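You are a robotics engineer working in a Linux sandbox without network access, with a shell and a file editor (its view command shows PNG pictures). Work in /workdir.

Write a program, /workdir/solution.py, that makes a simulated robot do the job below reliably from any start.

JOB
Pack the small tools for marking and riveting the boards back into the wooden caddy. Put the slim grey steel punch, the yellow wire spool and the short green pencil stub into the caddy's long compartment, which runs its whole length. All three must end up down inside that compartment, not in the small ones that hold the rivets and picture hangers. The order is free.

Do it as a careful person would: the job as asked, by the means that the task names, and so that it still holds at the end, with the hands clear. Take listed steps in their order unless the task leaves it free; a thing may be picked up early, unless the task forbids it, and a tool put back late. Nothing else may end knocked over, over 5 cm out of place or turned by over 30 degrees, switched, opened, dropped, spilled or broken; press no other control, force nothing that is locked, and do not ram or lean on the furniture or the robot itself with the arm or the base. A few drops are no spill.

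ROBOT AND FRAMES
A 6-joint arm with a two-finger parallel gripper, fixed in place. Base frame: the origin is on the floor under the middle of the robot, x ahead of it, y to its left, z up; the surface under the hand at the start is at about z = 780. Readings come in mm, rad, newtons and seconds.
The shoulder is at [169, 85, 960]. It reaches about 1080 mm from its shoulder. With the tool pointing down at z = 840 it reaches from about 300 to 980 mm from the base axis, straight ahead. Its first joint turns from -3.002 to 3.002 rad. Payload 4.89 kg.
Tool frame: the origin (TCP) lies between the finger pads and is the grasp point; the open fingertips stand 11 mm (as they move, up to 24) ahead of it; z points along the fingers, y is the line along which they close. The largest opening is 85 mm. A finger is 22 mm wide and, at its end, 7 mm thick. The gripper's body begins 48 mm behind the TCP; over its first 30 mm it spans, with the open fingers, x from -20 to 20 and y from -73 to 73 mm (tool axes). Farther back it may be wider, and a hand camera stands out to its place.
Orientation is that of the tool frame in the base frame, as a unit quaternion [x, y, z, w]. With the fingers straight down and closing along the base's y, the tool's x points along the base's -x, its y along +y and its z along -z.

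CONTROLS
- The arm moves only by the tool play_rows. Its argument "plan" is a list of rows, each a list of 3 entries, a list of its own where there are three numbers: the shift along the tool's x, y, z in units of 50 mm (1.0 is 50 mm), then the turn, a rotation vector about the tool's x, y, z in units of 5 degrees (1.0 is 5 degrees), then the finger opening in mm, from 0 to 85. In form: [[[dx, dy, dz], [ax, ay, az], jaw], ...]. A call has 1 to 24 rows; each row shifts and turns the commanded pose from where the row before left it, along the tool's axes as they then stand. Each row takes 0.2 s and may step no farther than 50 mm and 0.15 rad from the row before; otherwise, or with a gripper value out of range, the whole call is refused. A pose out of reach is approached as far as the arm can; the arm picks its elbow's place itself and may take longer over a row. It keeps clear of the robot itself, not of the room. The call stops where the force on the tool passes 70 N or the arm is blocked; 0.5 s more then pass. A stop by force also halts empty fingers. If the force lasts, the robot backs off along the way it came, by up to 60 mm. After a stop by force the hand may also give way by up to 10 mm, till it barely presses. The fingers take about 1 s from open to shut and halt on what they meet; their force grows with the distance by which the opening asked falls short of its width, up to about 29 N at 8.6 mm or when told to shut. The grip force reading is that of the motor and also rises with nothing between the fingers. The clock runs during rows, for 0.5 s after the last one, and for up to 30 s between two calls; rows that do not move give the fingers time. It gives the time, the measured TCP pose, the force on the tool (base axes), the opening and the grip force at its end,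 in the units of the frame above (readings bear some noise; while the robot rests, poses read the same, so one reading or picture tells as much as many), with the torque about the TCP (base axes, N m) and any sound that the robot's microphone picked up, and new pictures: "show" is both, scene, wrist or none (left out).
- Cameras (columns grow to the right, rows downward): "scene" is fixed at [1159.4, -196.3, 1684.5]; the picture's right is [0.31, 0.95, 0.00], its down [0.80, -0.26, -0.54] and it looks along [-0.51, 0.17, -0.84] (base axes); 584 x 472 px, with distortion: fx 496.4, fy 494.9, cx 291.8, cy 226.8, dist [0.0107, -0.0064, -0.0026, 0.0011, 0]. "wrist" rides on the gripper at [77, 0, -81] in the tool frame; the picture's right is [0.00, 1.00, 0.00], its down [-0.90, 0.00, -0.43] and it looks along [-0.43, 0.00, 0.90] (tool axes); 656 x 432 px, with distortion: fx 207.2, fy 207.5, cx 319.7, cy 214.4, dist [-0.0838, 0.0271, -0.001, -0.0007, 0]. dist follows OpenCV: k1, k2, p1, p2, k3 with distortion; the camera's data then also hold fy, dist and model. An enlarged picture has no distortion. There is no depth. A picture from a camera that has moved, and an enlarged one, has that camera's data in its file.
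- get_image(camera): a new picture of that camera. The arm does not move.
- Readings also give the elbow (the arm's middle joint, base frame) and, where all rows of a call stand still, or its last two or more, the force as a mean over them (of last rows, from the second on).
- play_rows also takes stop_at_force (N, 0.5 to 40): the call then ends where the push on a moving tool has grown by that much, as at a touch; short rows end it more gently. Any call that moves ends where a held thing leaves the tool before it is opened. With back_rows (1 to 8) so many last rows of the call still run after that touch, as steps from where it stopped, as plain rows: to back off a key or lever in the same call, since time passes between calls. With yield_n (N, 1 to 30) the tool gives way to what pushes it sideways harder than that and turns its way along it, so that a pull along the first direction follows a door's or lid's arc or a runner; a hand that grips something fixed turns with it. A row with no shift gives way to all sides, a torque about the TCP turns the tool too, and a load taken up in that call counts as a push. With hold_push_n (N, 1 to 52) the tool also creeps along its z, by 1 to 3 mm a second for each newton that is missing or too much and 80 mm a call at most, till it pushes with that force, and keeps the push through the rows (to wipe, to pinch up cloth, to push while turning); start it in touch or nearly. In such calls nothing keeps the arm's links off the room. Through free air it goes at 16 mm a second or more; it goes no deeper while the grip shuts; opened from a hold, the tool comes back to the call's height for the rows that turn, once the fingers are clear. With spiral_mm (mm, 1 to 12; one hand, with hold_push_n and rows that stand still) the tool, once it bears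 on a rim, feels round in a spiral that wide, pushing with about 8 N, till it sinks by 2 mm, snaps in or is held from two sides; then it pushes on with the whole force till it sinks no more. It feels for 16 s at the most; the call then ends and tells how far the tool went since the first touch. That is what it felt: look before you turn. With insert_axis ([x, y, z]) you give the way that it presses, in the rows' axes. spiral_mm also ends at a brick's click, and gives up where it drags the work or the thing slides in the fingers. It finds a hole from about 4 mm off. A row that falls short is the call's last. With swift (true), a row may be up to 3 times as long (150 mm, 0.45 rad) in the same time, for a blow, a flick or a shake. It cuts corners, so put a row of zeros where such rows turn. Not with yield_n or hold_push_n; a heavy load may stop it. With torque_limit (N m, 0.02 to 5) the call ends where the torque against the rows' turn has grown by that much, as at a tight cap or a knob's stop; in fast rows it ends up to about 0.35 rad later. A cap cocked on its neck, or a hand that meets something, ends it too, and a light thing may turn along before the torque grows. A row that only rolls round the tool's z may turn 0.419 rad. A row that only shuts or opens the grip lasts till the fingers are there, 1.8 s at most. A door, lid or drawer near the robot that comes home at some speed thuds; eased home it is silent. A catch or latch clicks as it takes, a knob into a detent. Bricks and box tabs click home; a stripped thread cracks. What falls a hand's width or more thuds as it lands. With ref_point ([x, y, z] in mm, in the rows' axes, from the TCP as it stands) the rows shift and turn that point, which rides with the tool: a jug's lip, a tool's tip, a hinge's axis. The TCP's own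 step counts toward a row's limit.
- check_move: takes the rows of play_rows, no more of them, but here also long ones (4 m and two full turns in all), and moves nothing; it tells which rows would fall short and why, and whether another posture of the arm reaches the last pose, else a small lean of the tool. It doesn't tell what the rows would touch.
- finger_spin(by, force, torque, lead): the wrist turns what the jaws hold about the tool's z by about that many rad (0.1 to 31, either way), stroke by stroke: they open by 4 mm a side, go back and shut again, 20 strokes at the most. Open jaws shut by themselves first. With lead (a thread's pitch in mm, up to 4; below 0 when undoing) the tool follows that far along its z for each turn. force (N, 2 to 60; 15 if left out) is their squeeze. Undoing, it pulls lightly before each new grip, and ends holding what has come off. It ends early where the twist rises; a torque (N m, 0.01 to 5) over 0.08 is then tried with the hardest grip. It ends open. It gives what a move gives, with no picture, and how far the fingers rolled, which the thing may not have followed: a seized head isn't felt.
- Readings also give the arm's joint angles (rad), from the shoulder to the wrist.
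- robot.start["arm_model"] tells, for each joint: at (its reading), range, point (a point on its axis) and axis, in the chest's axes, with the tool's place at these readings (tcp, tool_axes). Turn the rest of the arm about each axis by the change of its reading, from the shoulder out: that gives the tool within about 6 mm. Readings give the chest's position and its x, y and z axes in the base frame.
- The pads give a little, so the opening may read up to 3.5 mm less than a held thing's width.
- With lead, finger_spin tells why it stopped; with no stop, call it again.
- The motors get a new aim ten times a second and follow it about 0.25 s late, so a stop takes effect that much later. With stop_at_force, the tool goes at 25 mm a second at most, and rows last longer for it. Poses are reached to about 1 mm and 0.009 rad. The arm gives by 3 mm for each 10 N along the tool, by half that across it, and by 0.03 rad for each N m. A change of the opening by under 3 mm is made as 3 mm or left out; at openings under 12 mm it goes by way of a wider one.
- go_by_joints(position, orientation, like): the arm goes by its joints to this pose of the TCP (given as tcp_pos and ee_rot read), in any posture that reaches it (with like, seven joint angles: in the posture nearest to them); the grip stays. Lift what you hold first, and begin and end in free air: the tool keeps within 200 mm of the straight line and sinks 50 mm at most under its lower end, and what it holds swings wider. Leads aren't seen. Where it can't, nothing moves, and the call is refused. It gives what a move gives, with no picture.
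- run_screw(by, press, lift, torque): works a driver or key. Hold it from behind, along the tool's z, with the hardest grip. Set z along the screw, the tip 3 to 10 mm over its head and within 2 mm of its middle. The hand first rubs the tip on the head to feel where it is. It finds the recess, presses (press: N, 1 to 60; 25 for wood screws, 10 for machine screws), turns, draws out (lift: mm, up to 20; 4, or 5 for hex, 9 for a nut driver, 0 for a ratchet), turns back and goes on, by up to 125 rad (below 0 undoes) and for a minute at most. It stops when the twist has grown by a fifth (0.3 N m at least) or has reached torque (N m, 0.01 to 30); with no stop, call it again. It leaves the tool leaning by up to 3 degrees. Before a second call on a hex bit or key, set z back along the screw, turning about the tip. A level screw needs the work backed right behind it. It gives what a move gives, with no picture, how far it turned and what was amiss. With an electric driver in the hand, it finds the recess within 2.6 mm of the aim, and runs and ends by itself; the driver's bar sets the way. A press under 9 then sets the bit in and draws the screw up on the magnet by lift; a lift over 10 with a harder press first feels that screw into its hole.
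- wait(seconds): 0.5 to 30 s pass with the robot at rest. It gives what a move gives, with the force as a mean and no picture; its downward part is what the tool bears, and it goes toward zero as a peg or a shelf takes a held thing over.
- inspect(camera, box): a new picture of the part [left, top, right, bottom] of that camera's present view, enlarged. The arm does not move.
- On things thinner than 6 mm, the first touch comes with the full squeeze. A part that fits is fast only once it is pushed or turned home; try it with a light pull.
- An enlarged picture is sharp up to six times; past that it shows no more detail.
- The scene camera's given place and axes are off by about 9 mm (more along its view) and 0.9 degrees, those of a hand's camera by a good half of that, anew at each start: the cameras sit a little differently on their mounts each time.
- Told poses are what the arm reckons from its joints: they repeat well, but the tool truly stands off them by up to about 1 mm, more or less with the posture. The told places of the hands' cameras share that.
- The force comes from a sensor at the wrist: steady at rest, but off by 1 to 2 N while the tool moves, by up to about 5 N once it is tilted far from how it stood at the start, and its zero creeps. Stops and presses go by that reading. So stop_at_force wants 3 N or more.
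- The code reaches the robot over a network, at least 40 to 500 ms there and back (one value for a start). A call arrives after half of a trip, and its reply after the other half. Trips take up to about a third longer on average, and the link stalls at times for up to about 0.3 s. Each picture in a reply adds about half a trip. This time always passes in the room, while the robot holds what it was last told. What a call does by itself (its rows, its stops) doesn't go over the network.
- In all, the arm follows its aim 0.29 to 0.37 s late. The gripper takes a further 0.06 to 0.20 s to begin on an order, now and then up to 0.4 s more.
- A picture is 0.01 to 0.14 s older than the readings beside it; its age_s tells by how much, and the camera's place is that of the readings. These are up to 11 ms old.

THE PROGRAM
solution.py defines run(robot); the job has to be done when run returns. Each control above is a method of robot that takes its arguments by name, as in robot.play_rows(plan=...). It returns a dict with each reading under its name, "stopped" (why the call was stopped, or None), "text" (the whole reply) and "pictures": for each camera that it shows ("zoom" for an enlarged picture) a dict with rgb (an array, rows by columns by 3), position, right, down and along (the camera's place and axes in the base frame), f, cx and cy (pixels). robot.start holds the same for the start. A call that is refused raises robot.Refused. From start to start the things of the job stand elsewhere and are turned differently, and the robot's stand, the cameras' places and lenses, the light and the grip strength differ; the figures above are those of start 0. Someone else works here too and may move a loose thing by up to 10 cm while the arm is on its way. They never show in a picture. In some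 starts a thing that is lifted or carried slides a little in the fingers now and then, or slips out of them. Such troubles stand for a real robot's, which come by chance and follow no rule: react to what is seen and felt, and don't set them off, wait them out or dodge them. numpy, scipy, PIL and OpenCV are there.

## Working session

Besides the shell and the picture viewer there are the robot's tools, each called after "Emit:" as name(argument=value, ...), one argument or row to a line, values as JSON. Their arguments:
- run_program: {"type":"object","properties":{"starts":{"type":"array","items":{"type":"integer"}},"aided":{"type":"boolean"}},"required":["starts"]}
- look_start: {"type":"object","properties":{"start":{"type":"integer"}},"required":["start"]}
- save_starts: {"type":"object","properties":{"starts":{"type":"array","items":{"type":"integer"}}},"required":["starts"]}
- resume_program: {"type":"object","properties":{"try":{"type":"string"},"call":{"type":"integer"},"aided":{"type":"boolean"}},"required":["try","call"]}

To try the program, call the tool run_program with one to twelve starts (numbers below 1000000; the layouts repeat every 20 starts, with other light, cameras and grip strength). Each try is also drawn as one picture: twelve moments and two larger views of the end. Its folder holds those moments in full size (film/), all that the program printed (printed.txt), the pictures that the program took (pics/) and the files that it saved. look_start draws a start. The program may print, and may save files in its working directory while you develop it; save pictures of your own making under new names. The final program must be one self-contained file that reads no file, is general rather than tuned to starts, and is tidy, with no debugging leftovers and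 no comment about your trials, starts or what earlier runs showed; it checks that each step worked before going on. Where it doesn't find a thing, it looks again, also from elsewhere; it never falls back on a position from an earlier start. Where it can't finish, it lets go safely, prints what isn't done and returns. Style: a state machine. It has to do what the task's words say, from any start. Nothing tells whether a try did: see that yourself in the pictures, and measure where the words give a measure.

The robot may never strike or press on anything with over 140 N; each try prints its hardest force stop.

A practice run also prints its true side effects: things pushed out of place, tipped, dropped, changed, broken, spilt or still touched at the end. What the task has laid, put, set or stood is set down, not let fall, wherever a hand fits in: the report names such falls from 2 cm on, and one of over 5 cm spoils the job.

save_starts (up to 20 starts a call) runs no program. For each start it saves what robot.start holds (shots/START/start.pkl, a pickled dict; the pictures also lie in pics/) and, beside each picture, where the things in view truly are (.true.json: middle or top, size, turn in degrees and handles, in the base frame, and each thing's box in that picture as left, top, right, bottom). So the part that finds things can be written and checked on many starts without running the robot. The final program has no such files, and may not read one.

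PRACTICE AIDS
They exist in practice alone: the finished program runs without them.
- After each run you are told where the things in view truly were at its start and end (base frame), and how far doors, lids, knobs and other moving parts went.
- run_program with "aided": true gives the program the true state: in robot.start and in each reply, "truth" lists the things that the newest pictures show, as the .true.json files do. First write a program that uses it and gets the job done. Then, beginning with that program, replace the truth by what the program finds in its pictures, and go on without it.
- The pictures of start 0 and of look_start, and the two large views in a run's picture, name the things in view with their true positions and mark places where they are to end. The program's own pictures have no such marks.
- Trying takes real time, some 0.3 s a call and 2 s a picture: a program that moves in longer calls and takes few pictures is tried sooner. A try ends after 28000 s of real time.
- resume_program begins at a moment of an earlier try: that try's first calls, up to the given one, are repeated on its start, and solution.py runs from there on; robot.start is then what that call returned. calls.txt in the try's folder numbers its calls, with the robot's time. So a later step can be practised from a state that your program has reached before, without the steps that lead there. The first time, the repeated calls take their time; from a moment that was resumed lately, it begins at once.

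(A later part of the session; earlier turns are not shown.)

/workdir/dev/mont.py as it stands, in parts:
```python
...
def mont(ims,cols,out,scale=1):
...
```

View /tmp/m.png

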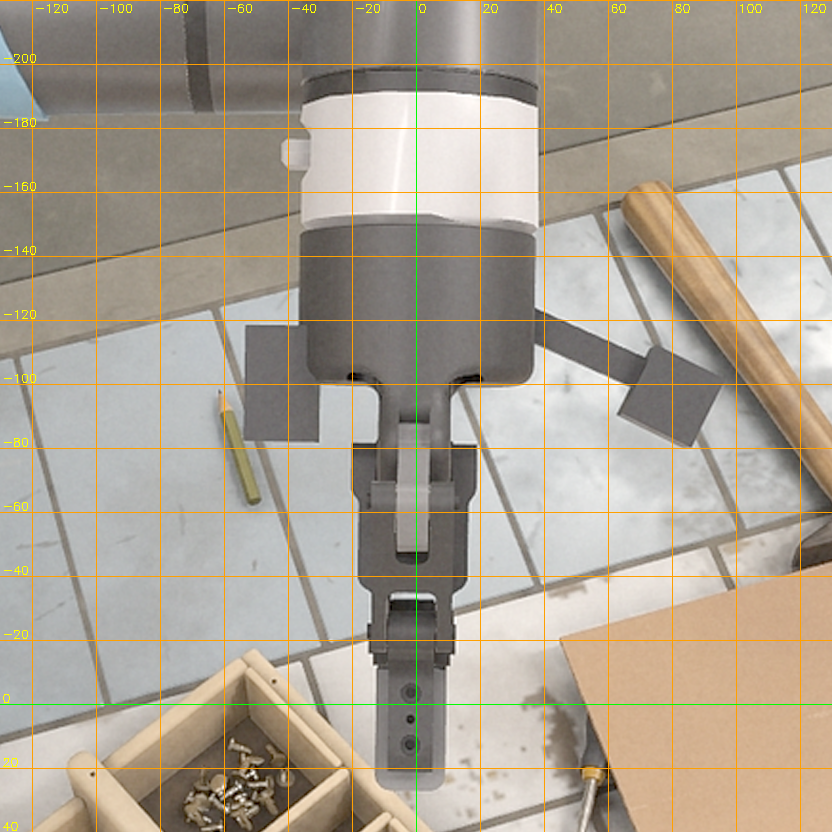

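```bash
mkdir -p /workdir/src && cd /workdir && cat > src/a_head.py <<'EOF'
"""Pack the punch, the wire spool and the pencil stub into the caddy's long compartment.

A state machine (class Job) surveys the bench with the hand camera, calibrates that
camera against the bench top, and then fetches the things one by one. Each is laid on
a free part of the compartment's floor, in a pose planned for the hand to fit in.
Lengths are in mm and angles in rad.
"""
from dataclasses import dataclass, replace

import cv2
import numpy as np
from scipy.optimize import least_squares
from scipy.spatial.transform import Rotation

BENCH_Z = 780.0         # the tiled top
TRAY_Z = 786.6          # the floor of the caddy
RIM, HANDLE = 45.0, 58.0            # heights over that floor
HALF_WIDTH, HALF_LENGTH = 41.5, 75.0    # of the long compartment
TALL_Z = 905.0          # what is not seen to be low is taken to be this high
UP = np.array([0.0, 0.0, 1.0])


@dataclass(frozen=True)
class Kind:
    """A thing to pack. It is gripped `grip` ahead of its middle, across its width."""
    name: str
    length: float
    width: float
    height: float
    grip: float = 0.0

    @property
    def round(self):
        return self.length == self.width


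PUNCH = Kind("punch", 90.0, 9.0, 9.0, grip=-7.0)
SPOOL = Kind("spool", 41.0, 41.0, 16.0)
PENCIL = Kind("pencil", 64.0, 7.0, 7.0)


def heading(angle):
    """The level unit vector(s) at that angle."""
    angle = np.asarray(angle, float)
    return np.stack([np.cos(angle), np.sin(angle), np.zeros_like(angle)], -1)


def wrap(angle, period=2 * np.pi):
    return (angle + period / 2) % period - period / 2


def disc(radius):
    reach = int(np.ceil(radius))
    rows, cols = np.mgrid[-reach:reach + 1, -reach:reach + 1]
    return (np.hypot(rows, cols) <= radius + 0.01).astype(np.uint8)


def blur(image, sigma):
    return cv2.GaussianBlur(image, (0, 0), sigma)


EOF
cat > src/b_arm.py <<'EOF'
# --------------------------------------------------------------------------- the arm

DOWN = Rotation.from_quat([0, 1, 0, 0])
CAMERA_AHEAD = 77.0     # of the fingers, along the tool's x


def orientation(yaw, lean=0.0, pitch=0.0):
    """Fingers down, turned by yaw, then tilted about the tool's x (lean) and y (pitch)."""
    yaw, lean, pitch = np.broadcast_arrays(yaw, lean, pitch)
    zero = np.zeros_like(yaw, float)
    return (Rotation.from_rotvec(np.stack([zero, zero, yaw], -1)) * DOWN
            * Rotation.from_rotvec(np.stack([lean, pitch, zero], -1)))


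def tip_ahead(opening):
    """How far the fingertips stand ahead of the TCP."""
    return float(np.interp(opening, [0, 10, 25, 41, 55, 70, 85],
                           [24.2, 24.2, 23.8, 22.3, 19.8, 16.2, 11.0]))


def hand_outline(opening):
    """Points on the fingers, their links, the body and the camera, in the tool frame."""
    half, tip = opening / 2, tip_ahead(opening)
    elbow = 62.0 + 0.08 * opening
    # Outer edge of a finger: distance from the middle, height over the tip, half breadth.
    edge = [(half, 0, 11), (half + 7, 0, 11), (half + 7, 6, 11), (half + 13, 6, 7),
            (half + 13, 22, 7), (half + 13, 38, 11), (half + 20, 40.5, 13),
            (half + 27, 42.5, 13.5), (half + 31, 47, 13.5)]
    edge += [(half + 31 + share * (elbow - half - 31), 47 + share * 41, 13.5)
             for share in (0.1, 0.2, 0.3, 0.45, 0.6, 0.8, 1.0)]
    points = [(across * breadth, side * out, tip - height)
              for out, height, breadth in edge for side in (-1, 1) for across in (-1, 0, 1)]
    points += [(x, y, -78) for x in (-54, 64, 80, 97) for y in (-20, 0, 20)]
    return np.array(points, float)


class Arm:
    """Moves the tool between poses given as position, yaw, lean and pitch."""

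    def __init__(self, robot):
        self.robot = robot
        self.reading = robot.start
        self.jaw = 85.0
        model = robot.start["arm_model"]
        joint = np.array(model["point"]) + robot.start["chest position"]
        sideways = np.array(model["axis"][1])

        def span(a, b):
            return np.linalg.norm(np.cross(joint[b] - joint[a], sideways))

        self.pivot = np.array([*joint[0, :2], joint[1, 2]])
        self.links = span(1, 3) + span(3, 4)
        tcp = np.array(model["tcp"]) + robot.start["chest position"]
        tool_z = np.array(model["tool_axes"][2])
        self.tool_length = (tcp - joint[5]) @ tool_z
        wrist = tcp - self.tool_length * tool_z
        self.wrist_link = np.linalg.norm(wrist - joint[5])
        self.offset = (wrist - self.pivot) @ sideways
        self.roll_range = model["range"][6][1] - 0.12

    @property
    def position(self):
        return np.array(self.reading["tcp_pos"], float)

    @property
    def rotation(self):
        return Rotation.from_quat(self.reading["ee_rot"])

    @property
    def opening(self):
        return self.reading["gripper_width"]

    @property
    def angles(self):
        """Yaw, lean and pitch; the yaw is counted on from the wrist's middle position."""
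        turn = self.rotation * DOWN.inv()
        yaw = self.wound(2 * np.arctan2(*turn.as_quat()[2:]), self.position)
        lean, pitch, _ = (orientation(yaw).inv() * self.rotation).as_rotvec()
        return np.array([yaw, lean, pitch])

    def azimuth(self, position):
        """The first joint's angle with the wrist over that position."""
        away = np.asarray(position, float)[..., :2] - self.pivot[:2]
        radius = np.maximum(np.linalg.norm(away, axis=-1), 200.0)
        return np.arctan2(away[..., 1], away[..., 0]) - np.arcsin(self.offset / radius)

    def wound(self, yaw, position):
        """The same yaw, within half a turn of the wrist's middle position."""
        middle = self.azimuth(position)
        return middle + wrap(yaw - middle)

    def overreach(self, position, yaw, tool_z=-UP):
        """By about how many mm poses exceed the reach or the wrist's range; 0 if they don't."""
        wrist = np.asarray(position, float) - self.tool_length * tool_z
        away = wrist - self.pivot
        radial = np.sqrt(np.maximum(away[..., 0] ** 2 + away[..., 1] ** 2 - self.offset ** 2, 1))
        tilt = np.arctan2(np.sum(tool_z * heading(self.azimuth(wrist)), -1), -tool_z[..., 2])
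        stretch = np.hypot(radial - self.wrist_link * np.cos(tilt),
                           away[..., 2] - self.wrist_link * np.sin(tilt))
        roll = np.abs(wrap(yaw - self.azimuth(wrist)))
        return (np.maximum(stretch - (self.links - 10), 0) + np.maximum(260 - stretch, 0)
                + 200 * np.maximum(roll - self.roll_range, 0))

    def move(self, position, angles=None, jaw=None, step=40.0, touch=None):
        """Goes along a straight line. Returns why it stopped short, or None."""
        self.jaw = self.jaw if jaw is None else float(jaw)
        start = np.r_[self.position, self.angles]
        goal = np.r_[position, start[3:] if angles is None else angles]
        goal[3] = self.wound(goal[3], goal[:3])
        travel = goal - start
        count = max(np.linalg.norm(travel[:3]) / step, np.abs(travel[3:]).sum() / 0.13)
        if touch:
            shares = np.linspace(0, 1, int(count) + 2)
        else:
            speed = np.ones(int(count) + 3)
            speed[[0, -1]] = 1 / 3
            speed[[1, -2]] = 2 / 3
            shares = np.r_[0, np.cumsum(speed)] / speed.sum()
        poses = start + shares[:, None] * travel
        turns = orientation(*poses[:, 3:].T)
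        shifts = turns[:-1].inv().apply(np.diff(poses[:, :3], axis=0)) / 50
        twists = (turns[:-1].inv() * turns[1:]).as_rotvec(degrees=True) / 5
        rows = [[s.tolist(), t.tolist(), self.jaw] for s, t in zip(shifts, twists)]
        options = {"stop_at_force": touch} if touch else {}
        for first in range(0, len(rows), 24):
            self.reading = self.robot.play_rows(plan=rows[first:first + 24], **options)
            if self.reading["stopped"]:
                return self.reading["stopped"]
        return None

    def lift(self, z, **options):
        """Goes straight up or down to that height."""
        return self.move([*self.position[:2], z], **options)

    def grip(self, jaw):
        self.jaw = float(jaw)
        still = [[0, 0, 0], [0, 0, 0], self.jaw]
        self.reading = self.robot.play_rows(plan=[still] * 3)


EOF
cat > src/e_plan.py <<'EOF'
# --------------------------------------------------------------------------- planning

class Relief:
    """A map of heights in 1 mm cells, about a level frame in the base frame."""
    REACH = 200

    def __init__(self, origin, yaw):
        self.origin, self.yaw = np.array([origin[0], origin[1], 0.0]), yaw
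        self.axes = np.array([heading(yaw), heading(yaw + np.pi / 2)])
        self.u, self.v = np.mgrid[-self.REACH:self.REACH + 1, -self.REACH:self.REACH + 1]
        self.cells = self.origin + self.u[..., None] * self.axes[0] + self.v[..., None] * self.axes[1]
        self.height = np.full(self.u.shape, BENCH_Z, np.float32)

    def raise_to(self, where, z):
        self.height[where] = np.maximum(self.height[where], z)

    def grown(self, margins):
        """The heights with everything widened by each of the margins."""
        return np.array([cv2.dilate(self.height, disc(margin)) for margin in margins])

    def under(self, layers, points):
        index = np.rint((points - self.origin) @ self.axes.T).astype(int) + self.REACH
        index = np.clip(index, 0, 2 * self.REACH)
        return layers[:, index[..., 0], index[..., 1]]


@dataclass
class Hold:
    """How a thing sits in the fingers: its middle (tool frame) and where its point faces."""
    kind: Kind
    middle: np.ndarray
    facing: int

    def outline(self, slack=0.0):
        """Points on the thing's underside; a rod's ends are lengthened by the slack."""
        kind = self.kind
        if kind.round:
            ring = heading(np.linspace(0, 2 * np.pi, 24, endpoint=False)) * kind.width / 2
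            points = np.vstack([ring, 0.6 * ring[::2], [[0, 0, 0]]])
        else:
            along = np.linspace(-kind.length / 2 - slack, kind.length / 2 + slack, 21)
            radius = np.interp(along, [0.15 * kind.length, kind.length / 2], [kind.width / 2, 1])
            points = np.vstack([np.c_[self.facing * along, side * radius, 0 * along]
                                for side in (-1, 1)])
        return points + self.middle + [0, 0, kind.height / 2]

    @property
    def release(self):
        """The opening that lets it go."""
        return max(self.kind.width + 5.5, 13.5)


@dataclass
class Placing:
    position: np.ndarray    # of the TCP when the fingers open
    angles: np.ndarray
    fall: float             # from there to the compartment's floor
    cost: float


HOVER_Z = TRAY_Z + HANDLE + 38      # of the TCP, with what it holds clear of the handle


def plan_placing(arm, relief, hold):
    """Searches for the pose that brings the thing lowest over free floor, with room to spare."""
    margins, weights = (1.5, 3, 5, 8), np.array([0.35, 0.35, 0.2, 0.1])
    layers = relief.grown(margins)
    hand, body, padded = hand_outline(hold.release), hold.outline(), hold.outline(slack=4)

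    def judge(samples):
        spot = relief.origin + samples[:, :2] @ relief.axes
        matrix = orientation(*samples[:, 2:].T).as_matrix()

        def lowest(points):
            offsets = np.einsum("nij,kj->nki", matrix, points)
            ground = relief.under(layers, spot[:, None] + offsets)
            return (ground - offsets[..., 2]).max(-1), ground.max(-1)

        hand_z, _ = lowest(hand)
        thing_z, _ = lowest(padded)
        _, bed = lowest(body)
        levels = np.maximum(hand_z, thing_z)
        falls = levels + (matrix @ body.mean(0))[:, 2] - TRAY_Z
        hover = spot + HOVER_Z * UP
        cost = (weights @ falls + 0.8 * np.array([0.7, 0.2, 0.07, 0.03]) @ (bed - TRAY_Z)
                + 8 * np.abs(samples[:, 3:]).sum(1)
                + 5 * arm.overreach(hover, samples[:, 2], matrix[:, :, 2]))
        return cost, spot + levels[1][:, None] * UP, falls[1]

    random = np.random.default_rng(0)
    limit = np.array([HALF_WIDTH - 8, HALF_LENGTH - 8, np.pi, 0.35, 0.3])
    samples = random.uniform(-limit, limit, (12000, 5))
    samples[::2, 3:] = 0
    spread = np.array([6, 8, 0.25, 0.08, 0.05])
    for keep, scale in ((200, 1), (100, 0.7), (60, 0.5), (40, 0.3), (20, 0.2), (10, 0.1)):
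        best = samples[np.argsort(judge(samples)[0])[:keep]]
        children = np.repeat(best, 3000 // keep, axis=0)
        children += random.normal(size=children.shape) * spread * scale * (random.random(children.shape) < 0.7)
        children[:, 3:] = np.clip(children[:, 3:], -limit[3:], limit[3:])
        samples = np.vstack([best, children])
    cost, position, fall = judge(samples)
    best = cost.argmin()
    return Placing(position[best], samples[best, 2:], fall[best], cost[best])


EOF
cat > dev/tplan.py <<'EOF'
import pickle,time,sys,itertools
sys.path.insert(0,'dev'); from mont import mont
exec(''.join(open(f'src/{n}.py').read() for n in ('a_head','b_arm','e_plan')))
class Rb: start=pickle.load(open('shots/0/start.pkl','rb'))
arm=Arm(Rb); print(arm.pivot,arm.links,arm.tool_length,arm.wrist_link,arm.offset,arm.angles,arm.azimuth(arm.position))
def rel(o):
    r=Relief(o,np.radians(-66)); a,b=r.u,r.v
    r.raise_to((a>-140)&(a<48)&(abs(b)<82),TRAY_Z+RIM)
    r.height[(abs(a)<HALF_WIDTH)&(abs(b)<HALF_LENGTH)]=TRAY_Z
    r.raise_to((a>-55)&(a<=-HALF_WIDTH)&(abs(b)<92),TRAY_Z+HANDLE)
    m=np.zeros(a.shape,np.uint8); cv2.fillPoly(m,[np.array([[2,-17],[11,-16],[9,18],[-8,14]])+200],1); r.raise_to(m>0,TRAY_Z+13)
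    r.raise_to((r.cells[...,0]<o[0]-45)&(r.cells[...,1]<o[1]-95),TALL_Z)
    return r
ims=[]
for o in ([849,-216],[899,-216]):
  for order in ((PUNCH,SPOOL,PENCIL),(PENCIL,PUNCH,SPOOL),(SPOOL,PUNCH,PENCIL)):
    r=rel(o); im=cv2.resize(np.dstack([((r.height-780)*2).astype(np.uint8)]*3),None,fx=2,fy=2,interpolation=0)
    for k in order:
        tip=tip_ahead(k.width); h=Hold(k,np.array([-k.grip,0,tip+(1.5 if k.round else 0.7)-k.height/2]),1)
        t=time.time(); p=plan_placing(arm,r,h)
        loc=(p.position-r.origin)@r.axes.T
        print(k.name,loc.round(1),np.degrees(p.angles-[r.yaw,0,0]).round(),'fall',p.fall.round(1),'cost',p.cost.round(1),round(time.time()-t,2))
        R=orientation(*p.angles)
        P=((p.position+R.apply(h.outline()))-r.origin)@r.axes.T+200
        m=np.zeros(r.u.shape,np.uint8); hull=cv2.convexHull(np.rint(P[:,::-1]).astype(np.int32)); cv2.fillPoly(m,[hull],1); r.raise_to(m>0,TRAY_Z+k.height)
        col={'punch':(255,100,100),'spool':(0,220,255),'pencil':(0,200,0)}[k.name]
        cv2.fillPoly(im,[hull*2],col)
        for q in ((p.position+R.apply(hand_outline(h.release)))-r.origin)@r.axes.T+200: cv2.circle(im,(int(q[1]*2),int(q[0]*2)),1,col)
    ims.append(im[200:600,150:650]); print()
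mont(ims,3,'/tmp/m.png')
EOF
python3 dev/tplan.py
```

```text
[ 5.990e+01 -1.000e-01  9.599e+02] 816.9488982627115 242.07590000000013 99.90421414404206 134.012348650356 [0. 0. 0.] -0.9062538576807606
punch [  4.  -35.1] [-49.  -1.   0.] fall 0.1 cost 5.5 0.91
spool [ 1.3 37.6] [-50.   7.   1.] fall 8.0 cost 10.1 0.78
pencil [  0.2 -33.2] [36.  0.  0.] fall 9.0 cost 16.2 0.82

pencil [ -0.8 -31.7] [28.  0.  0.] fall 0.0 cost 0.2 0.89
punch [  2.  -30.6] [-50.  -1.  -3.] fall 7.1 cost 16.0 0.82
spool [ 1.3 37.7] [130.  -7.  -0.] fall 7.9 cost 10.0 0.8

spool [-12.3 -30.3] [180.   6.   0.] fall 7.9 cost 9.2 0.85
punch [ 9.  16.8] [-62.   0.  -2.] fall 12.7 cost 23.3 0.85
pencil [12.6 33. ] [120.   0.   0.] fall 9.0 cost 11.4 0.83

punch [  3.9 -35. ] [-49.  -1.   0.] fall 0.1 cost 5.5 0.89
spool [ 8. 36.] [38.  1. -1.] fall 10.3 cost 11.5 0.81
pencil [ -7.6 -34.3] [-52.   7.   2.] fall 10.4 cost 12.6 0.84

pencil [  0.8 -32.9] [32.  0.  0.] fall -0.0 cost 0.2 0.89
punch [  2.8 -31. ] [-51.  -0.  -0.] fall 7.0 cost 14.9 0.83
spool [ 1.8 40.1] [52. -7. -0.] fall 7.5 cost 12.2 0.8

spool [  3.  -34.3] [41. -4.  2.] fall 6.0 cost 8.5 0.84
punch [ 3.9 22.3] [-54.   1.  -4.] fall 11.8 cost 22.9 0.85
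pencil [ 8.8 35.8] [130.   0.   0.] fall 8.2 cost 9.2 0.84
```

View /tmp/m.png

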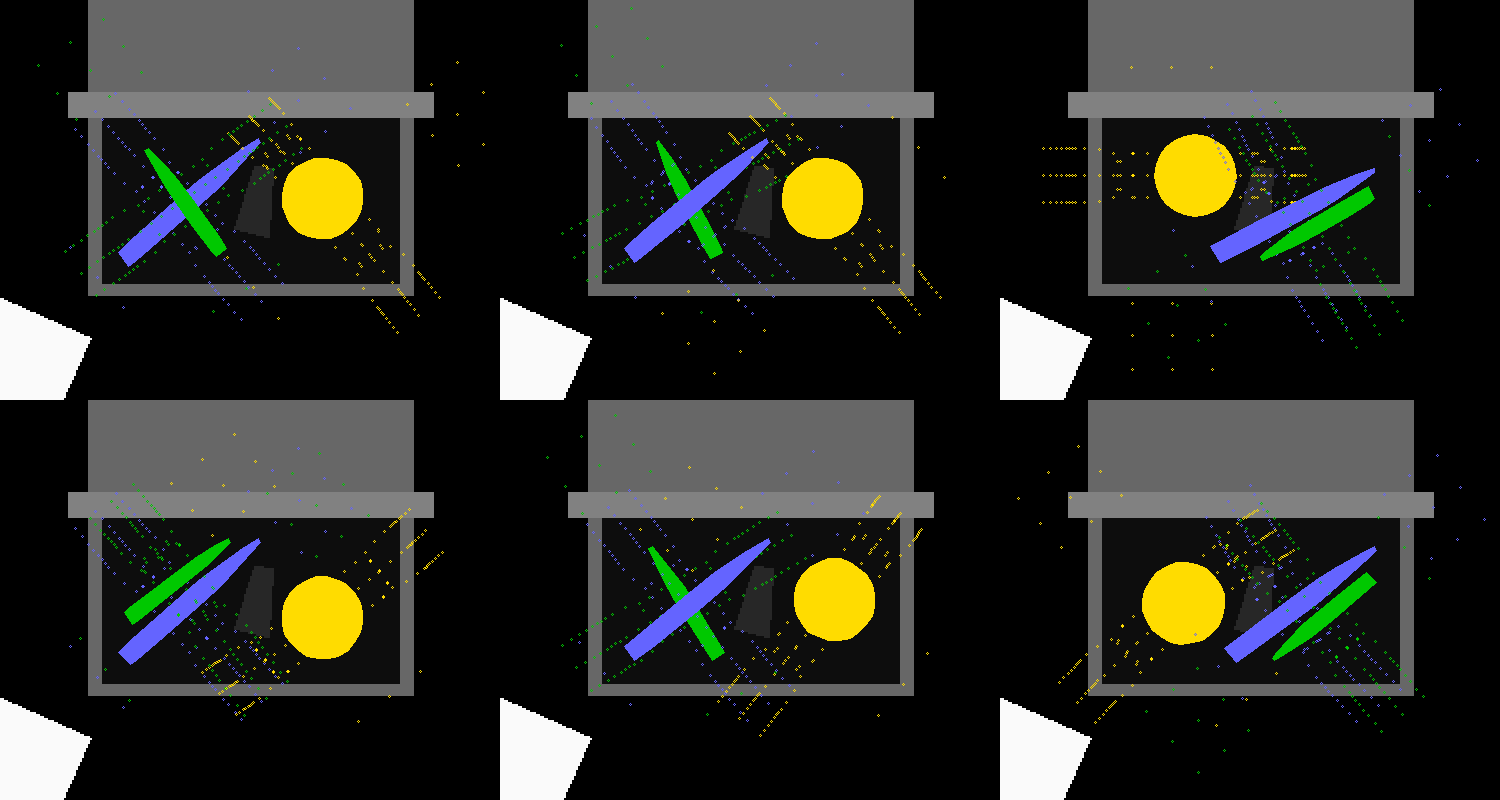

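```bash
cd /workdir && sed -i 's/+ 0.8 \* np.array(\[0.7, 0.2, 0.07, 0.03\])/+ 1.6 * np.array([0.8, 0.15, 0.04, 0.01])/' src/e_plan.py && cat > src/c_view.py <<'EOF'
# --------------------------------------------------------------------------- pictures

@dataclass
class View:
    """An undistorted picture and its camera; the columns of `axes` are right, down, along."""
    rgb: np.ndarray
    position: np.ndarray
    axes: np.ndarray
    focal: float
    centre: np.ndarray
    valid: np.ndarray       # the pixels that the hand does not cover

    @classmethod
    def of(cls, picture):
        axes = np.c_[picture["right"], picture["down"], picture["along"]]
        rgb = np.asarray(picture["rgb"], np.uint8)
        return cls(rgb, np.array(picture["position"], float), Rotation.from_matrix(axes).as_matrix(),
                   picture["f"], np.array([picture["cx"], picture["cy"]]), np.ones(rgb.shape[:2], np.uint8))

    def remounted(self, error):
        """The same picture, with the camera shifted and turned in its own axes."""
        return replace(self, position=self.position + self.axes @ error[:3],
                       axes=self.axes @ Rotation.from_rotvec(error[3:]).as_matrix())

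    def project(self, points):
        local = (np.asarray(points) - self.position) @ self.axes
        return self.centre + self.focal * local[..., :2] / np.maximum(local[..., 2:], 1e-3)

    def on_level(self, pixels, z):
        """Where the rays of these pixels meet the level z."""
        rays = (np.asarray(pixels) - self.centre) / self.focal @ self.axes[:, :2].T + self.axes[:, 2]
        return self.position + rays * (z - self.position[2]) / np.minimum(rays[..., 2:], -0.05)

    def sample(self, image, points):
        """An image of this view at a grid of points in space; 0 outside the picture."""
        pixels = np.clip(self.project(points), -9, 9999).astype(np.float32)
        return cv2.remap(image, pixels[..., 0], pixels[..., 1], cv2.INTER_LINEAR)

    def sees(self, points):
        return self.sample(self.valid * np.uint8(255), points) == 255


def level_grid(centre, z, reach, cell, yaw=0.0):
    """A grid of points on the level z; rows run along the yaw and columns to its left."""
    rows, cols = (cell * np.arange(-int(r / cell), int(r / cell) + 1) for r in np.broadcast_to(reach, 2))
    return (np.array([centre[0], centre[1], z]) + rows[:, None, None] * heading(yaw)
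            + cols[None, :, None] * heading(yaw + np.pi / 2))


def bench_matches(views, centre, search):
    """Pixel pairs at which two of the views show the same mark on the bench."""
    half, cell = 12, 0.8
    grid = level_grid(centre, BENCH_Z, 240, cell)
    rim = search + half + 1
    images, masks = [], []
    for view in views:
        grey = np.log(view.sample(view.rgb, grid).mean(-1, dtype=np.float32) + 10)
        images.append(blur(grey, 1.2) - blur(grey, 6))
        mask = cv2.erode(view.sees(grid).astype(np.uint8), np.ones((41, 41)))
        masks.append(np.pad(mask[rim:-rim, rim:-rim], rim))
    pairs = []
    for i, j in zip(*np.triu_indices(len(views), 1)):
        corners = cv2.goodFeaturesToTrack(images[i], 70, 0.002, 14, mask=masks[i] & masks[j], blockSize=9)
        found = []
        for col, row in [] if corners is None else corners[:, 0].astype(int):
            patch = images[i][row - half:row + half + 1, col - half:col + half + 1]
            window = images[j][row - rim + 1:row + rim, col - rim + 1:col + rim]
            score = cv2.matchTemplate(window, patch, cv2.TM_CCOEFF_NORMED)
            r, c = np.unravel_index(score.argmax(), score.shape)
            if score[r, c] > 0.75 and 0 < min(r, c) and max(r, c) < 2 * search:
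                shift = [r + vertex(score[r - 1:r + 2, c]) - search, c + vertex(score[r, c - 1:c + 2]) - search, 0]
                found.append([grid[row, col], grid[row, col] + cell * np.array(shift)])
        if found:
            found = np.array(found)
            pairs.append((i, j, views[i].project(found[:, 0]), views[j].project(found[:, 1])))
    return pairs


def vertex(three):
    """Where the parabola through three values peaks, from the middle one."""
    return 0.5 * (three[0] - three[2]) / min(three[0] - 2 * three[1] + three[2], -1e-9)


def calibrate(views, centre):
    """The camera's mounting error under which the views agree on the bench, or None."""
    error = np.zeros(6)
    expected = np.array([4, 4, 4, 0.008, 0.008, 0.008])
    for search, tolerances in ((30, (8, 5, 3, 2, 1.2)), (6, (2, 1.2, 0.8, 0.8))):
        pairs = bench_matches([view.remounted(error) for view in views], centre, search)
        if not pairs:
            return None

        def misfits(guess):
            fixed = [view.remounted(guess) for view in views]
            return np.vstack([fixed[i].on_level(a, BENCH_Z) - fixed[j].on_level(b, BENCH_Z)
                              for i, j, a, b in pairs])[:, :2]

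        for tolerance in tolerances:
            weight = 1 / (1 + (misfits(error) ** 2).sum(1, keepdims=True) / tolerance ** 2)
            error = least_squares(lambda guess: np.r_[(weight * misfits(guess)).ravel(), guess / expected],
                                  error, x_scale=expected).x
    agreeing = np.linalg.norm(misfits(error), axis=1) < 1.2
    return error if agreeing.sum() >= 60 and np.all(np.abs(error) < 5 * expected) else None


EOF
cat > dev/collect.py <<'EOF'
import pickle
def run(robot):
    arm=Arm(robot); log=[]; T={}
    def note(r):
        for t in r.get('truth',[]): T[t['name']]=t
    def pic(tag,box):
        r=robot.inspect(camera='wrist',box=box); note(r)
        log.append(dict(tag=tag,pic=r['pictures']['zoom'],truth=r.get('truth'),reading={k:v for k,v in arm.reading.items() if k not in('truth','pictures')},box=box))
        return View.of(r['pictures']['zoom'])
    def over(xy,z,yaw): return arm.move(np.array([*xy,z])+77*heading(yaw),[yaw,0,0])
    note(robot.start)
    W=[132,0,508,250]
    for xy in ((590,330),(720,250),(760,-170),(590,-150)):
        over(xy,1090,0); pic('survey',W)
    for xy,z,yaw in (((570,0),960,-1.4),((580,-20),900,0.0),((600,-40),950,1.4),((640,-20),900,2.4)):
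        over(xy,z,yaw); pic('cal',W)
    def caddy():
        if 'caddy tool compartment' in T:
            t=T['caddy tool compartment']; return np.array(t['top']),np.radians(t['yaw'])
    def look_caddy():
        o,y=caddy() or (np.array([730,-190,787.]),0)
        yaw=arm.azimuth(o)
        arm.lift(950)
        p=np.array([*o[:2],950])+50*heading(yaw)
        while arm.overreach(p,yaw)>0: p-=5*heading(yaw)
        arm.move(p,[yaw,0,0]); pic('caddy',W)
    look_caddy(); placed=[]
    for kind,name in ((PUNCH,'nail punch'),(SPOOL,'wire spool'),(PENCIL,'pencil stub')):
      for attempt in range(3):
        def aim():
            t=T[name]; c=np.array(t['centre']); ang=np.radians(t['yaw']+(90 if kind is PENCIL else 0))
            yaw=arm.azimuth(c)+wrap(ang-arm.azimuth(c),np.pi) if not kind.round else np.pi/2*0.9
            return c+kind.grip*heading(ang),yaw,(1 if np.cos(ang-yaw)<0 else -1)
        jaw=kind.width+18
        c,yaw,facing=aim(); arm.lift(max(arm.position[2],930)); arm.move([*c[:2],930],[yaw,0,0],jaw=jaw)
        pic('far_'+kind.name,W)
        c,yaw,facing=aim(); arm.move([*c[:2],855],[yaw,0,0])
        pic('near_'+kind.name,[200,130,440,290]); c2,yaw,facing=aim()
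        if np.linalg.norm(c2-c)>2: print('MOVED',name,c,c2); arm.move([*c2[:2],855],[yaw,0,0])
        tip=tip_ahead(kind.width)
        arm.lift(BENCH_Z+tip+8); s=arm.move([*c2[:2],BENCH_Z+tip+(1.5 if kind.round else 0.7)],step=3,touch=4)
        z=arm.position[2]; arm.grip(0); w=arm.opening
        s2=arm.lift(860); pic('held_'+kind.name,[200,130,440,290])
        def inhand():
            t=T[name]; return arm.rotation.inv().apply(np.array(t['centre'])-arm.position).round(1).tolist(),t['tilt']
        print(kind.name,'grip z',z,bool(s),'w',w,arm.opening,arm.reading['grasp_force'],s2,inhand())
        if arm.opening<3: continue
        hold=Hold(kind,np.array([facing*-kind.grip,0,z-BENCH_Z-kind.height/2]),facing)
        o,y=caddy(); r=Relief(o,y); a,b=r.u,r.v
        r.raise_to((a>-140)&(a<48)&(abs(b)<82),TRAY_Z+RIM)
        r.height[(abs(a)<HALF_WIDTH)&(abs(b)<HALF_LENGTH)]=TRAY_Z
        r.raise_to((a>-55)&(a<=-HALF_WIDTH)&(abs(b)<92),TRAY_Z+HANDLE)
        m=np.zeros(a.shape,np.uint8); cv2.fillPoly(m,[np.array([[2,-17],[11,-16],[9,18],[-8,14]])+200],1); r.raise_to(m>0,TRAY_Z+13)
        r.raise_to((r.cells[...,0]<o[0]-35)&(r.cells[...,1]<o[1]-90),TALL_Z)
        for k,P in placed:
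            P=(P-r.origin)@r.axes.T+200; m[:]=0; cv2.fillPoly(m,[cv2.convexHull(np.rint(P[:,::-1]).astype(np.int32))],1); r.raise_to(m>0,TRAY_Z+k.height)
        p=plan_placing(arm,r,hold)
        s=arm.lift(HOVER_Z) or arm.move([*p.position[:2],HOVER_Z],p.angles)
        pic('hover_'+kind.name,[70,10,570,343])
        print('  hover',s,arm.opening,inhand(),'err',(arm.position-[*p.position[:2],HOVER_Z]).round(1))
        if arm.opening<3: continue
        s=arm.move(p.position,p.angles,step=4,touch=4)
        print('  place',bool(s),(arm.position-p.position).round(1),'fall',p.fall.round(1))
        placed.append((kind,arm.position+arm.rotation.apply(hold.outline())))
        arm.grip(hold.release); arm.lift(HOVER_Z); look_caddy()
        print('  rest',(np.array(T[name]['centre'])-[0,0,TRAY_Z]-r.origin)@np.r_[r.axes,[UP]].T.round(3),T[name]['tilt'],T.get('wood offcut',{}).get('yaw'))
        break
    pickle.dump(log,open('log.pkl','wb'))
EOF
cat src/a_head.py src/b_arm.py src/c_view.py src/e_plan.py dev/collect.py > solution.py
```

```text
(no output)
```

Emit:
run_program(
  starts=[100,117],
  aided=true,
)

```text
start 100: the program ran to its end; ended at 128 s after 77 calls; force stops 0; side effects: none; picture: runs/006_start100/film.png
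truly, at the start (base frame, mm): nail punch middle [676.0, 354.0, 785.0], turned -117.0 degrees; caddy tool compartment top [849.0, -216.0, 787.0], turned -66.0 degrees; wire spool middle [553.0, 23.0, 788.0], turned -115.0 degrees; pencil stub middle [581.0, -100.0, 783.0], turned -90.0 degrees; picture hanger middle [663.0, 257.0, 781.0], turned -150.0 degrees; picture hanger ring middle [671.0, 243.0, 781.0], turned to -2.9 degrees (shut 0.0, open 100.0); hammer middle [613.0, 155.0, 792.0], turned -171.0 degrees; rubber stamp middle [560.0, 690.0, 819.0], turned -75.0 degrees
truly, at the end (base frame, mm): nail punch middle [823.0, -228.0, 792.0], turned 65.0 degrees; caddy tool compartment top [849.0, -216.0, 787.0], turned -66.0 degrees; wire spool middle [881.0, -201.0, 795.0], turned -130.0 degrees; pencil stub middle [814.0, -227.0, 790.0], turned -23.0 degrees; wood offcut middle [850.0, -214.0, 793.0], turned -75.0 degrees; wooden caddy middle [830.0, -174.0, 812.0], turned -66.0 degrees; picture hanger middle [850.0, -136.0, 794.0], turned 162.0 degrees; picture hanger middle [854.0, -130.0, 796.0], turned -106.0 degrees; picture hanger ring middle [854.0, -123.0, 801.0], turned to 29.2 degrees (shut 0.0, open 100.0); picture hanger middle [875.0, -130.0, 790.0], turned -138.0 degrees; picture hanger ring middle [848.0, -132.0, 793.0], turned to -7.5 degrees (shut 0.0, open 100.0); picture hanger middle [857.0, -135.0, 788.0], turned -86.0 degrees; picture hanger middle [854.0, -122.0, 796.0], turned 166.0 degrees; picture hanger middle [856.0, -123.0, 793.0], turned 156.0 degrees; picture hanger ring middle [841.0, -136.0, 788.0], turned to 10.3 degrees (shut 0.0, open 100.0); picture hanger ring middle [864.0, -119.0, 793.0], turned to 1.0 degrees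 (shut 0.0, open 100.0)
truly, parts that move: picture hanger ring turns from 0 (shut) to 100 (open) degrees: -2.9 at the start, -2.9 to -2.9 on the way, -2.9 at the end; picture hanger ring turns from 0 (shut) to 100 (open) degrees: 29.5 at the start, 29.2 to 29.6 on the way, 29.2 at the end; picture hanger ring turns from 0 (shut) to 100 (open) degrees: 26.7 at the start, 26.5 to 26.7 on the way, 26.7 at the end; picture hanger ring turns from 0 (shut) to 100 (open) degrees: 5.9 at the start, 5.9 to 5.9 on the way, 5.9 at the end; picture hanger ring turns from 0 (shut) to 100 (open) degrees: -7.6 at the start, -7.6 to -7.5 on the way, -7.5 at the end; picture hanger ring turns from 0 (shut) to 100 (open) degrees: 26.6 at the start, 26.6 to 26.6 on the way, 26.6 at the end; picture hanger ring turns from 0 (shut) to 100 (open) degrees: -2.9 at the start, -2.9 to -2.9 on the way, -2.9 at the end; picture hanger ring turns from 0 (shut) to 100 (open) degrees: 10.4 at the start, 10.3 to 10.4 on the way, 10.3 at the end
punch grip z 805.0 False w 9.2 9.2 35.9 None ([6.5, -0.3, 20.5], 2)
  hover None 9.2 ([7.2, -0.2, 19.9], 1) err [1.3 0.5 1.4]
  place False [-0.5  0.5 -0.1] fall 0.6
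  rest [-2.1000e-02 -2.9562e+01  5.4000e+00] 6 -78.0
spool grip z 803.6 False w 40.7 40.7 35.2 None ([-0.1, -0.4, 15.8], 0)
  hover None 40.7 ([0.4, -0.3, 16.8], 7) err [-0.4 -0.7  0.1]
  place False [-0.3 -0.7 -0.8] fall 7.9
  rest [-0.686 35.353  8.4  ] 0 -75.0
pencil grip z 804.3 False w 7.1 7.1 35.4 None ([-0.1, -0.3, 21.5], 90)
  hover None 7.1 ([-0.2, 0.4, 21.5], 87) err [-0.3 -0.4 -1.1]
  place False [ 0.1 -0.2 -0.3] fall 10.1
  rest [ -4.191 -36.467   3.4  ] 90 -75.0

start 117: the program ran to its end; ended at 146 s after 87 calls; force stops 0; side effects: none; picture: runs/006_start117/film.png
truly, at the start (base frame, mm): nail punch middle [572.0, 387.0, 785.0], turned -135.0 degrees; caddy tool compartment top [747.0, -192.0, 787.0], turned 87.0 degrees; wire spool middle [551.0, -21.0, 788.0], turned 96.0 degrees; pencil stub middle [581.0, -150.0, 783.0], turned -90.0 degrees; picture hanger middle [663.0, 207.0, 781.0], turned -150.0 degrees; hammer middle [613.0, 105.0, 792.0], turned -171.0 degrees; work board middle [842.0, 186.0, 789.0], turned -89.0 degrees; screwdriver middle [819.0, -60.0, 789.0], turned -31.0 degrees
truly, at the end (base frame, mm): nail punch middle [776.0, -193.0, 792.0], turned -142.0 degrees; caddy tool compartment top [747.0, -192.0, 787.0], turned 87.0 degrees; wire spool middle [710.0, -190.0, 795.0], turned 50.0 degrees; pencil stub middle [790.0, -213.0, 790.0], turned -51.0 degrees; wooden caddy middle [743.0, -239.0, 812.0], turned 87.0 degrees; wood offcut middle [744.0, -193.0, 793.0], turned 76.0 degrees; split rivet middle [799.0, -274.0, 793.0], turned 4.0 degrees; split rivet middle [782.0, -268.0, 790.0], turned -62.0 degrees; split rivet middle [788.0, -272.0, 792.0], turned -77.0 degrees; split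 rivet middle [799.0, -275.0, 790.0], turned -19.0 degrees; split rivet middle [783.0, -273.0, 790.0], turned -50.0 degrees; split rivet middle [803.0, -282.0, 791.0], turned 61.0 degrees; split rivet middle [783.0, -288.0, 793.0], turned -60.0 degrees; split rivet middle [791.0, -277.0, 790.0], turned -81.0 degrees; split rivet middle [804.0, -279.0, 790.0], turned 63.0 degrees; split rivet middle [801.0, -292.0, 792.0], turned 14.0 degrees
truly, parts that move: picture hanger ring turns from 0 (shut) to 100 (open) degrees: -2.9 at the start, -2.9 to 29 on the way, 29 at the end; picture hanger ring turns from 0 (shut) to 100 (open) degrees: 23.9 at the start, 23.2 to 23.9 on the way, 23.2 at the end; picture hanger ring turns from 0 (shut) to 100 (open) degrees: 29.9 at the start, 29.9 to 29.9 on the way, 29.9 at the end; picture hanger ring turns from 0 (shut) to 100 (open) degrees: 0.5 at the start, 0.5 to 0.6 on the way, 0.6 at the end; picture hanger ring turns from 0 (shut) to 100 (open) degrees: -8.8 at the start, -9.3 to -8.8 on the way, -9.3 at the end; picture hanger ring turns from 0 (shut) to 100 (open) degrees: 16.9 at the start, 15.9 to 16.9 on the way, 15.9 at the end; picture hanger ring turns from 0 (shut) to 100 (open) degrees: 10.3 at the start, 10.3 to 10.3 on the way, 10.3 at the end; picture hanger ring turns from 0 (shut) to 100 (open) degrees: 23 at the start, 23 to 23 on the way, 23 at the end
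punch grip z 805.1 False w 9.2 9.2 22.1 None ([6.5, 0.5, 20.7], 0)
  hover None 9.2 ([6.3, 0.6, 20.3], 0) err [ 0.3 -0.3  1.7]
  place True [0.1 0.1 0.5] fall 0.1
  rest [ -0.49  -29.075   5.4  ] 6 75.0
spool grip z 803.7 False w 0.0 0.0 17.6 None ([-31.1, 87.3, 71.4], 0)
spool grip z 804.1 False w 40.9 40.9 21.9 None ([-0.7, 1.3, 16.8], 0)
  hover None 40.9 ([0.2, 0.7, 16.4], 7) err [-1.  -0.7 -1.2]
  place False [-0.1  1.1  0.6] fall 7.6
  rest [ 0.074 37.067  8.4  ] 0 76.0
pencil grip z 804.8 False w 7.2 7.2 21.8 None ([-0.3, 0.1, 22.4], 90)
  hover None 7.2 ([-1.3, -0.9, 22.2], 91) err [-0.2 -0.9  0.5]
  place False [-0.6  1.2 -0. ] fall 10.4
  rest [-18.743 -44.049   3.4  ] 90 76.0
```

```bash
cd /workdir && python3 - <<'EOF'
import sys,pickle; sys.path.insert(0,'dev'); from mont import mont
L=pickle.load(open('runs/006_start117/log.pkl','rb'))
print([l['tag'] for l in L])
sel=[0,2,3,8,10,11,12,13,16,20,25,26]
mont([L[i]['pic']['rgb'][...,::-1] for i in sel],3,'/tmp/m.png',0.85)
EOF
```

```text
['survey', 'survey', 'survey', 'survey', 'cal', 'cal', 'cal', 'cal', 'caddy', 'far_punch', 'near_punch', 'held_punch', 'hover_punch', 'caddy', 'far_spool', 'near_spool', 'held_spool', 'far_spool', 'near_spool', 'held_spool', 'hover_spool', 'caddy', 'far_pencil', 'near_pencil', 'held_pencil', 'hover_pencil', 'caddy']
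```

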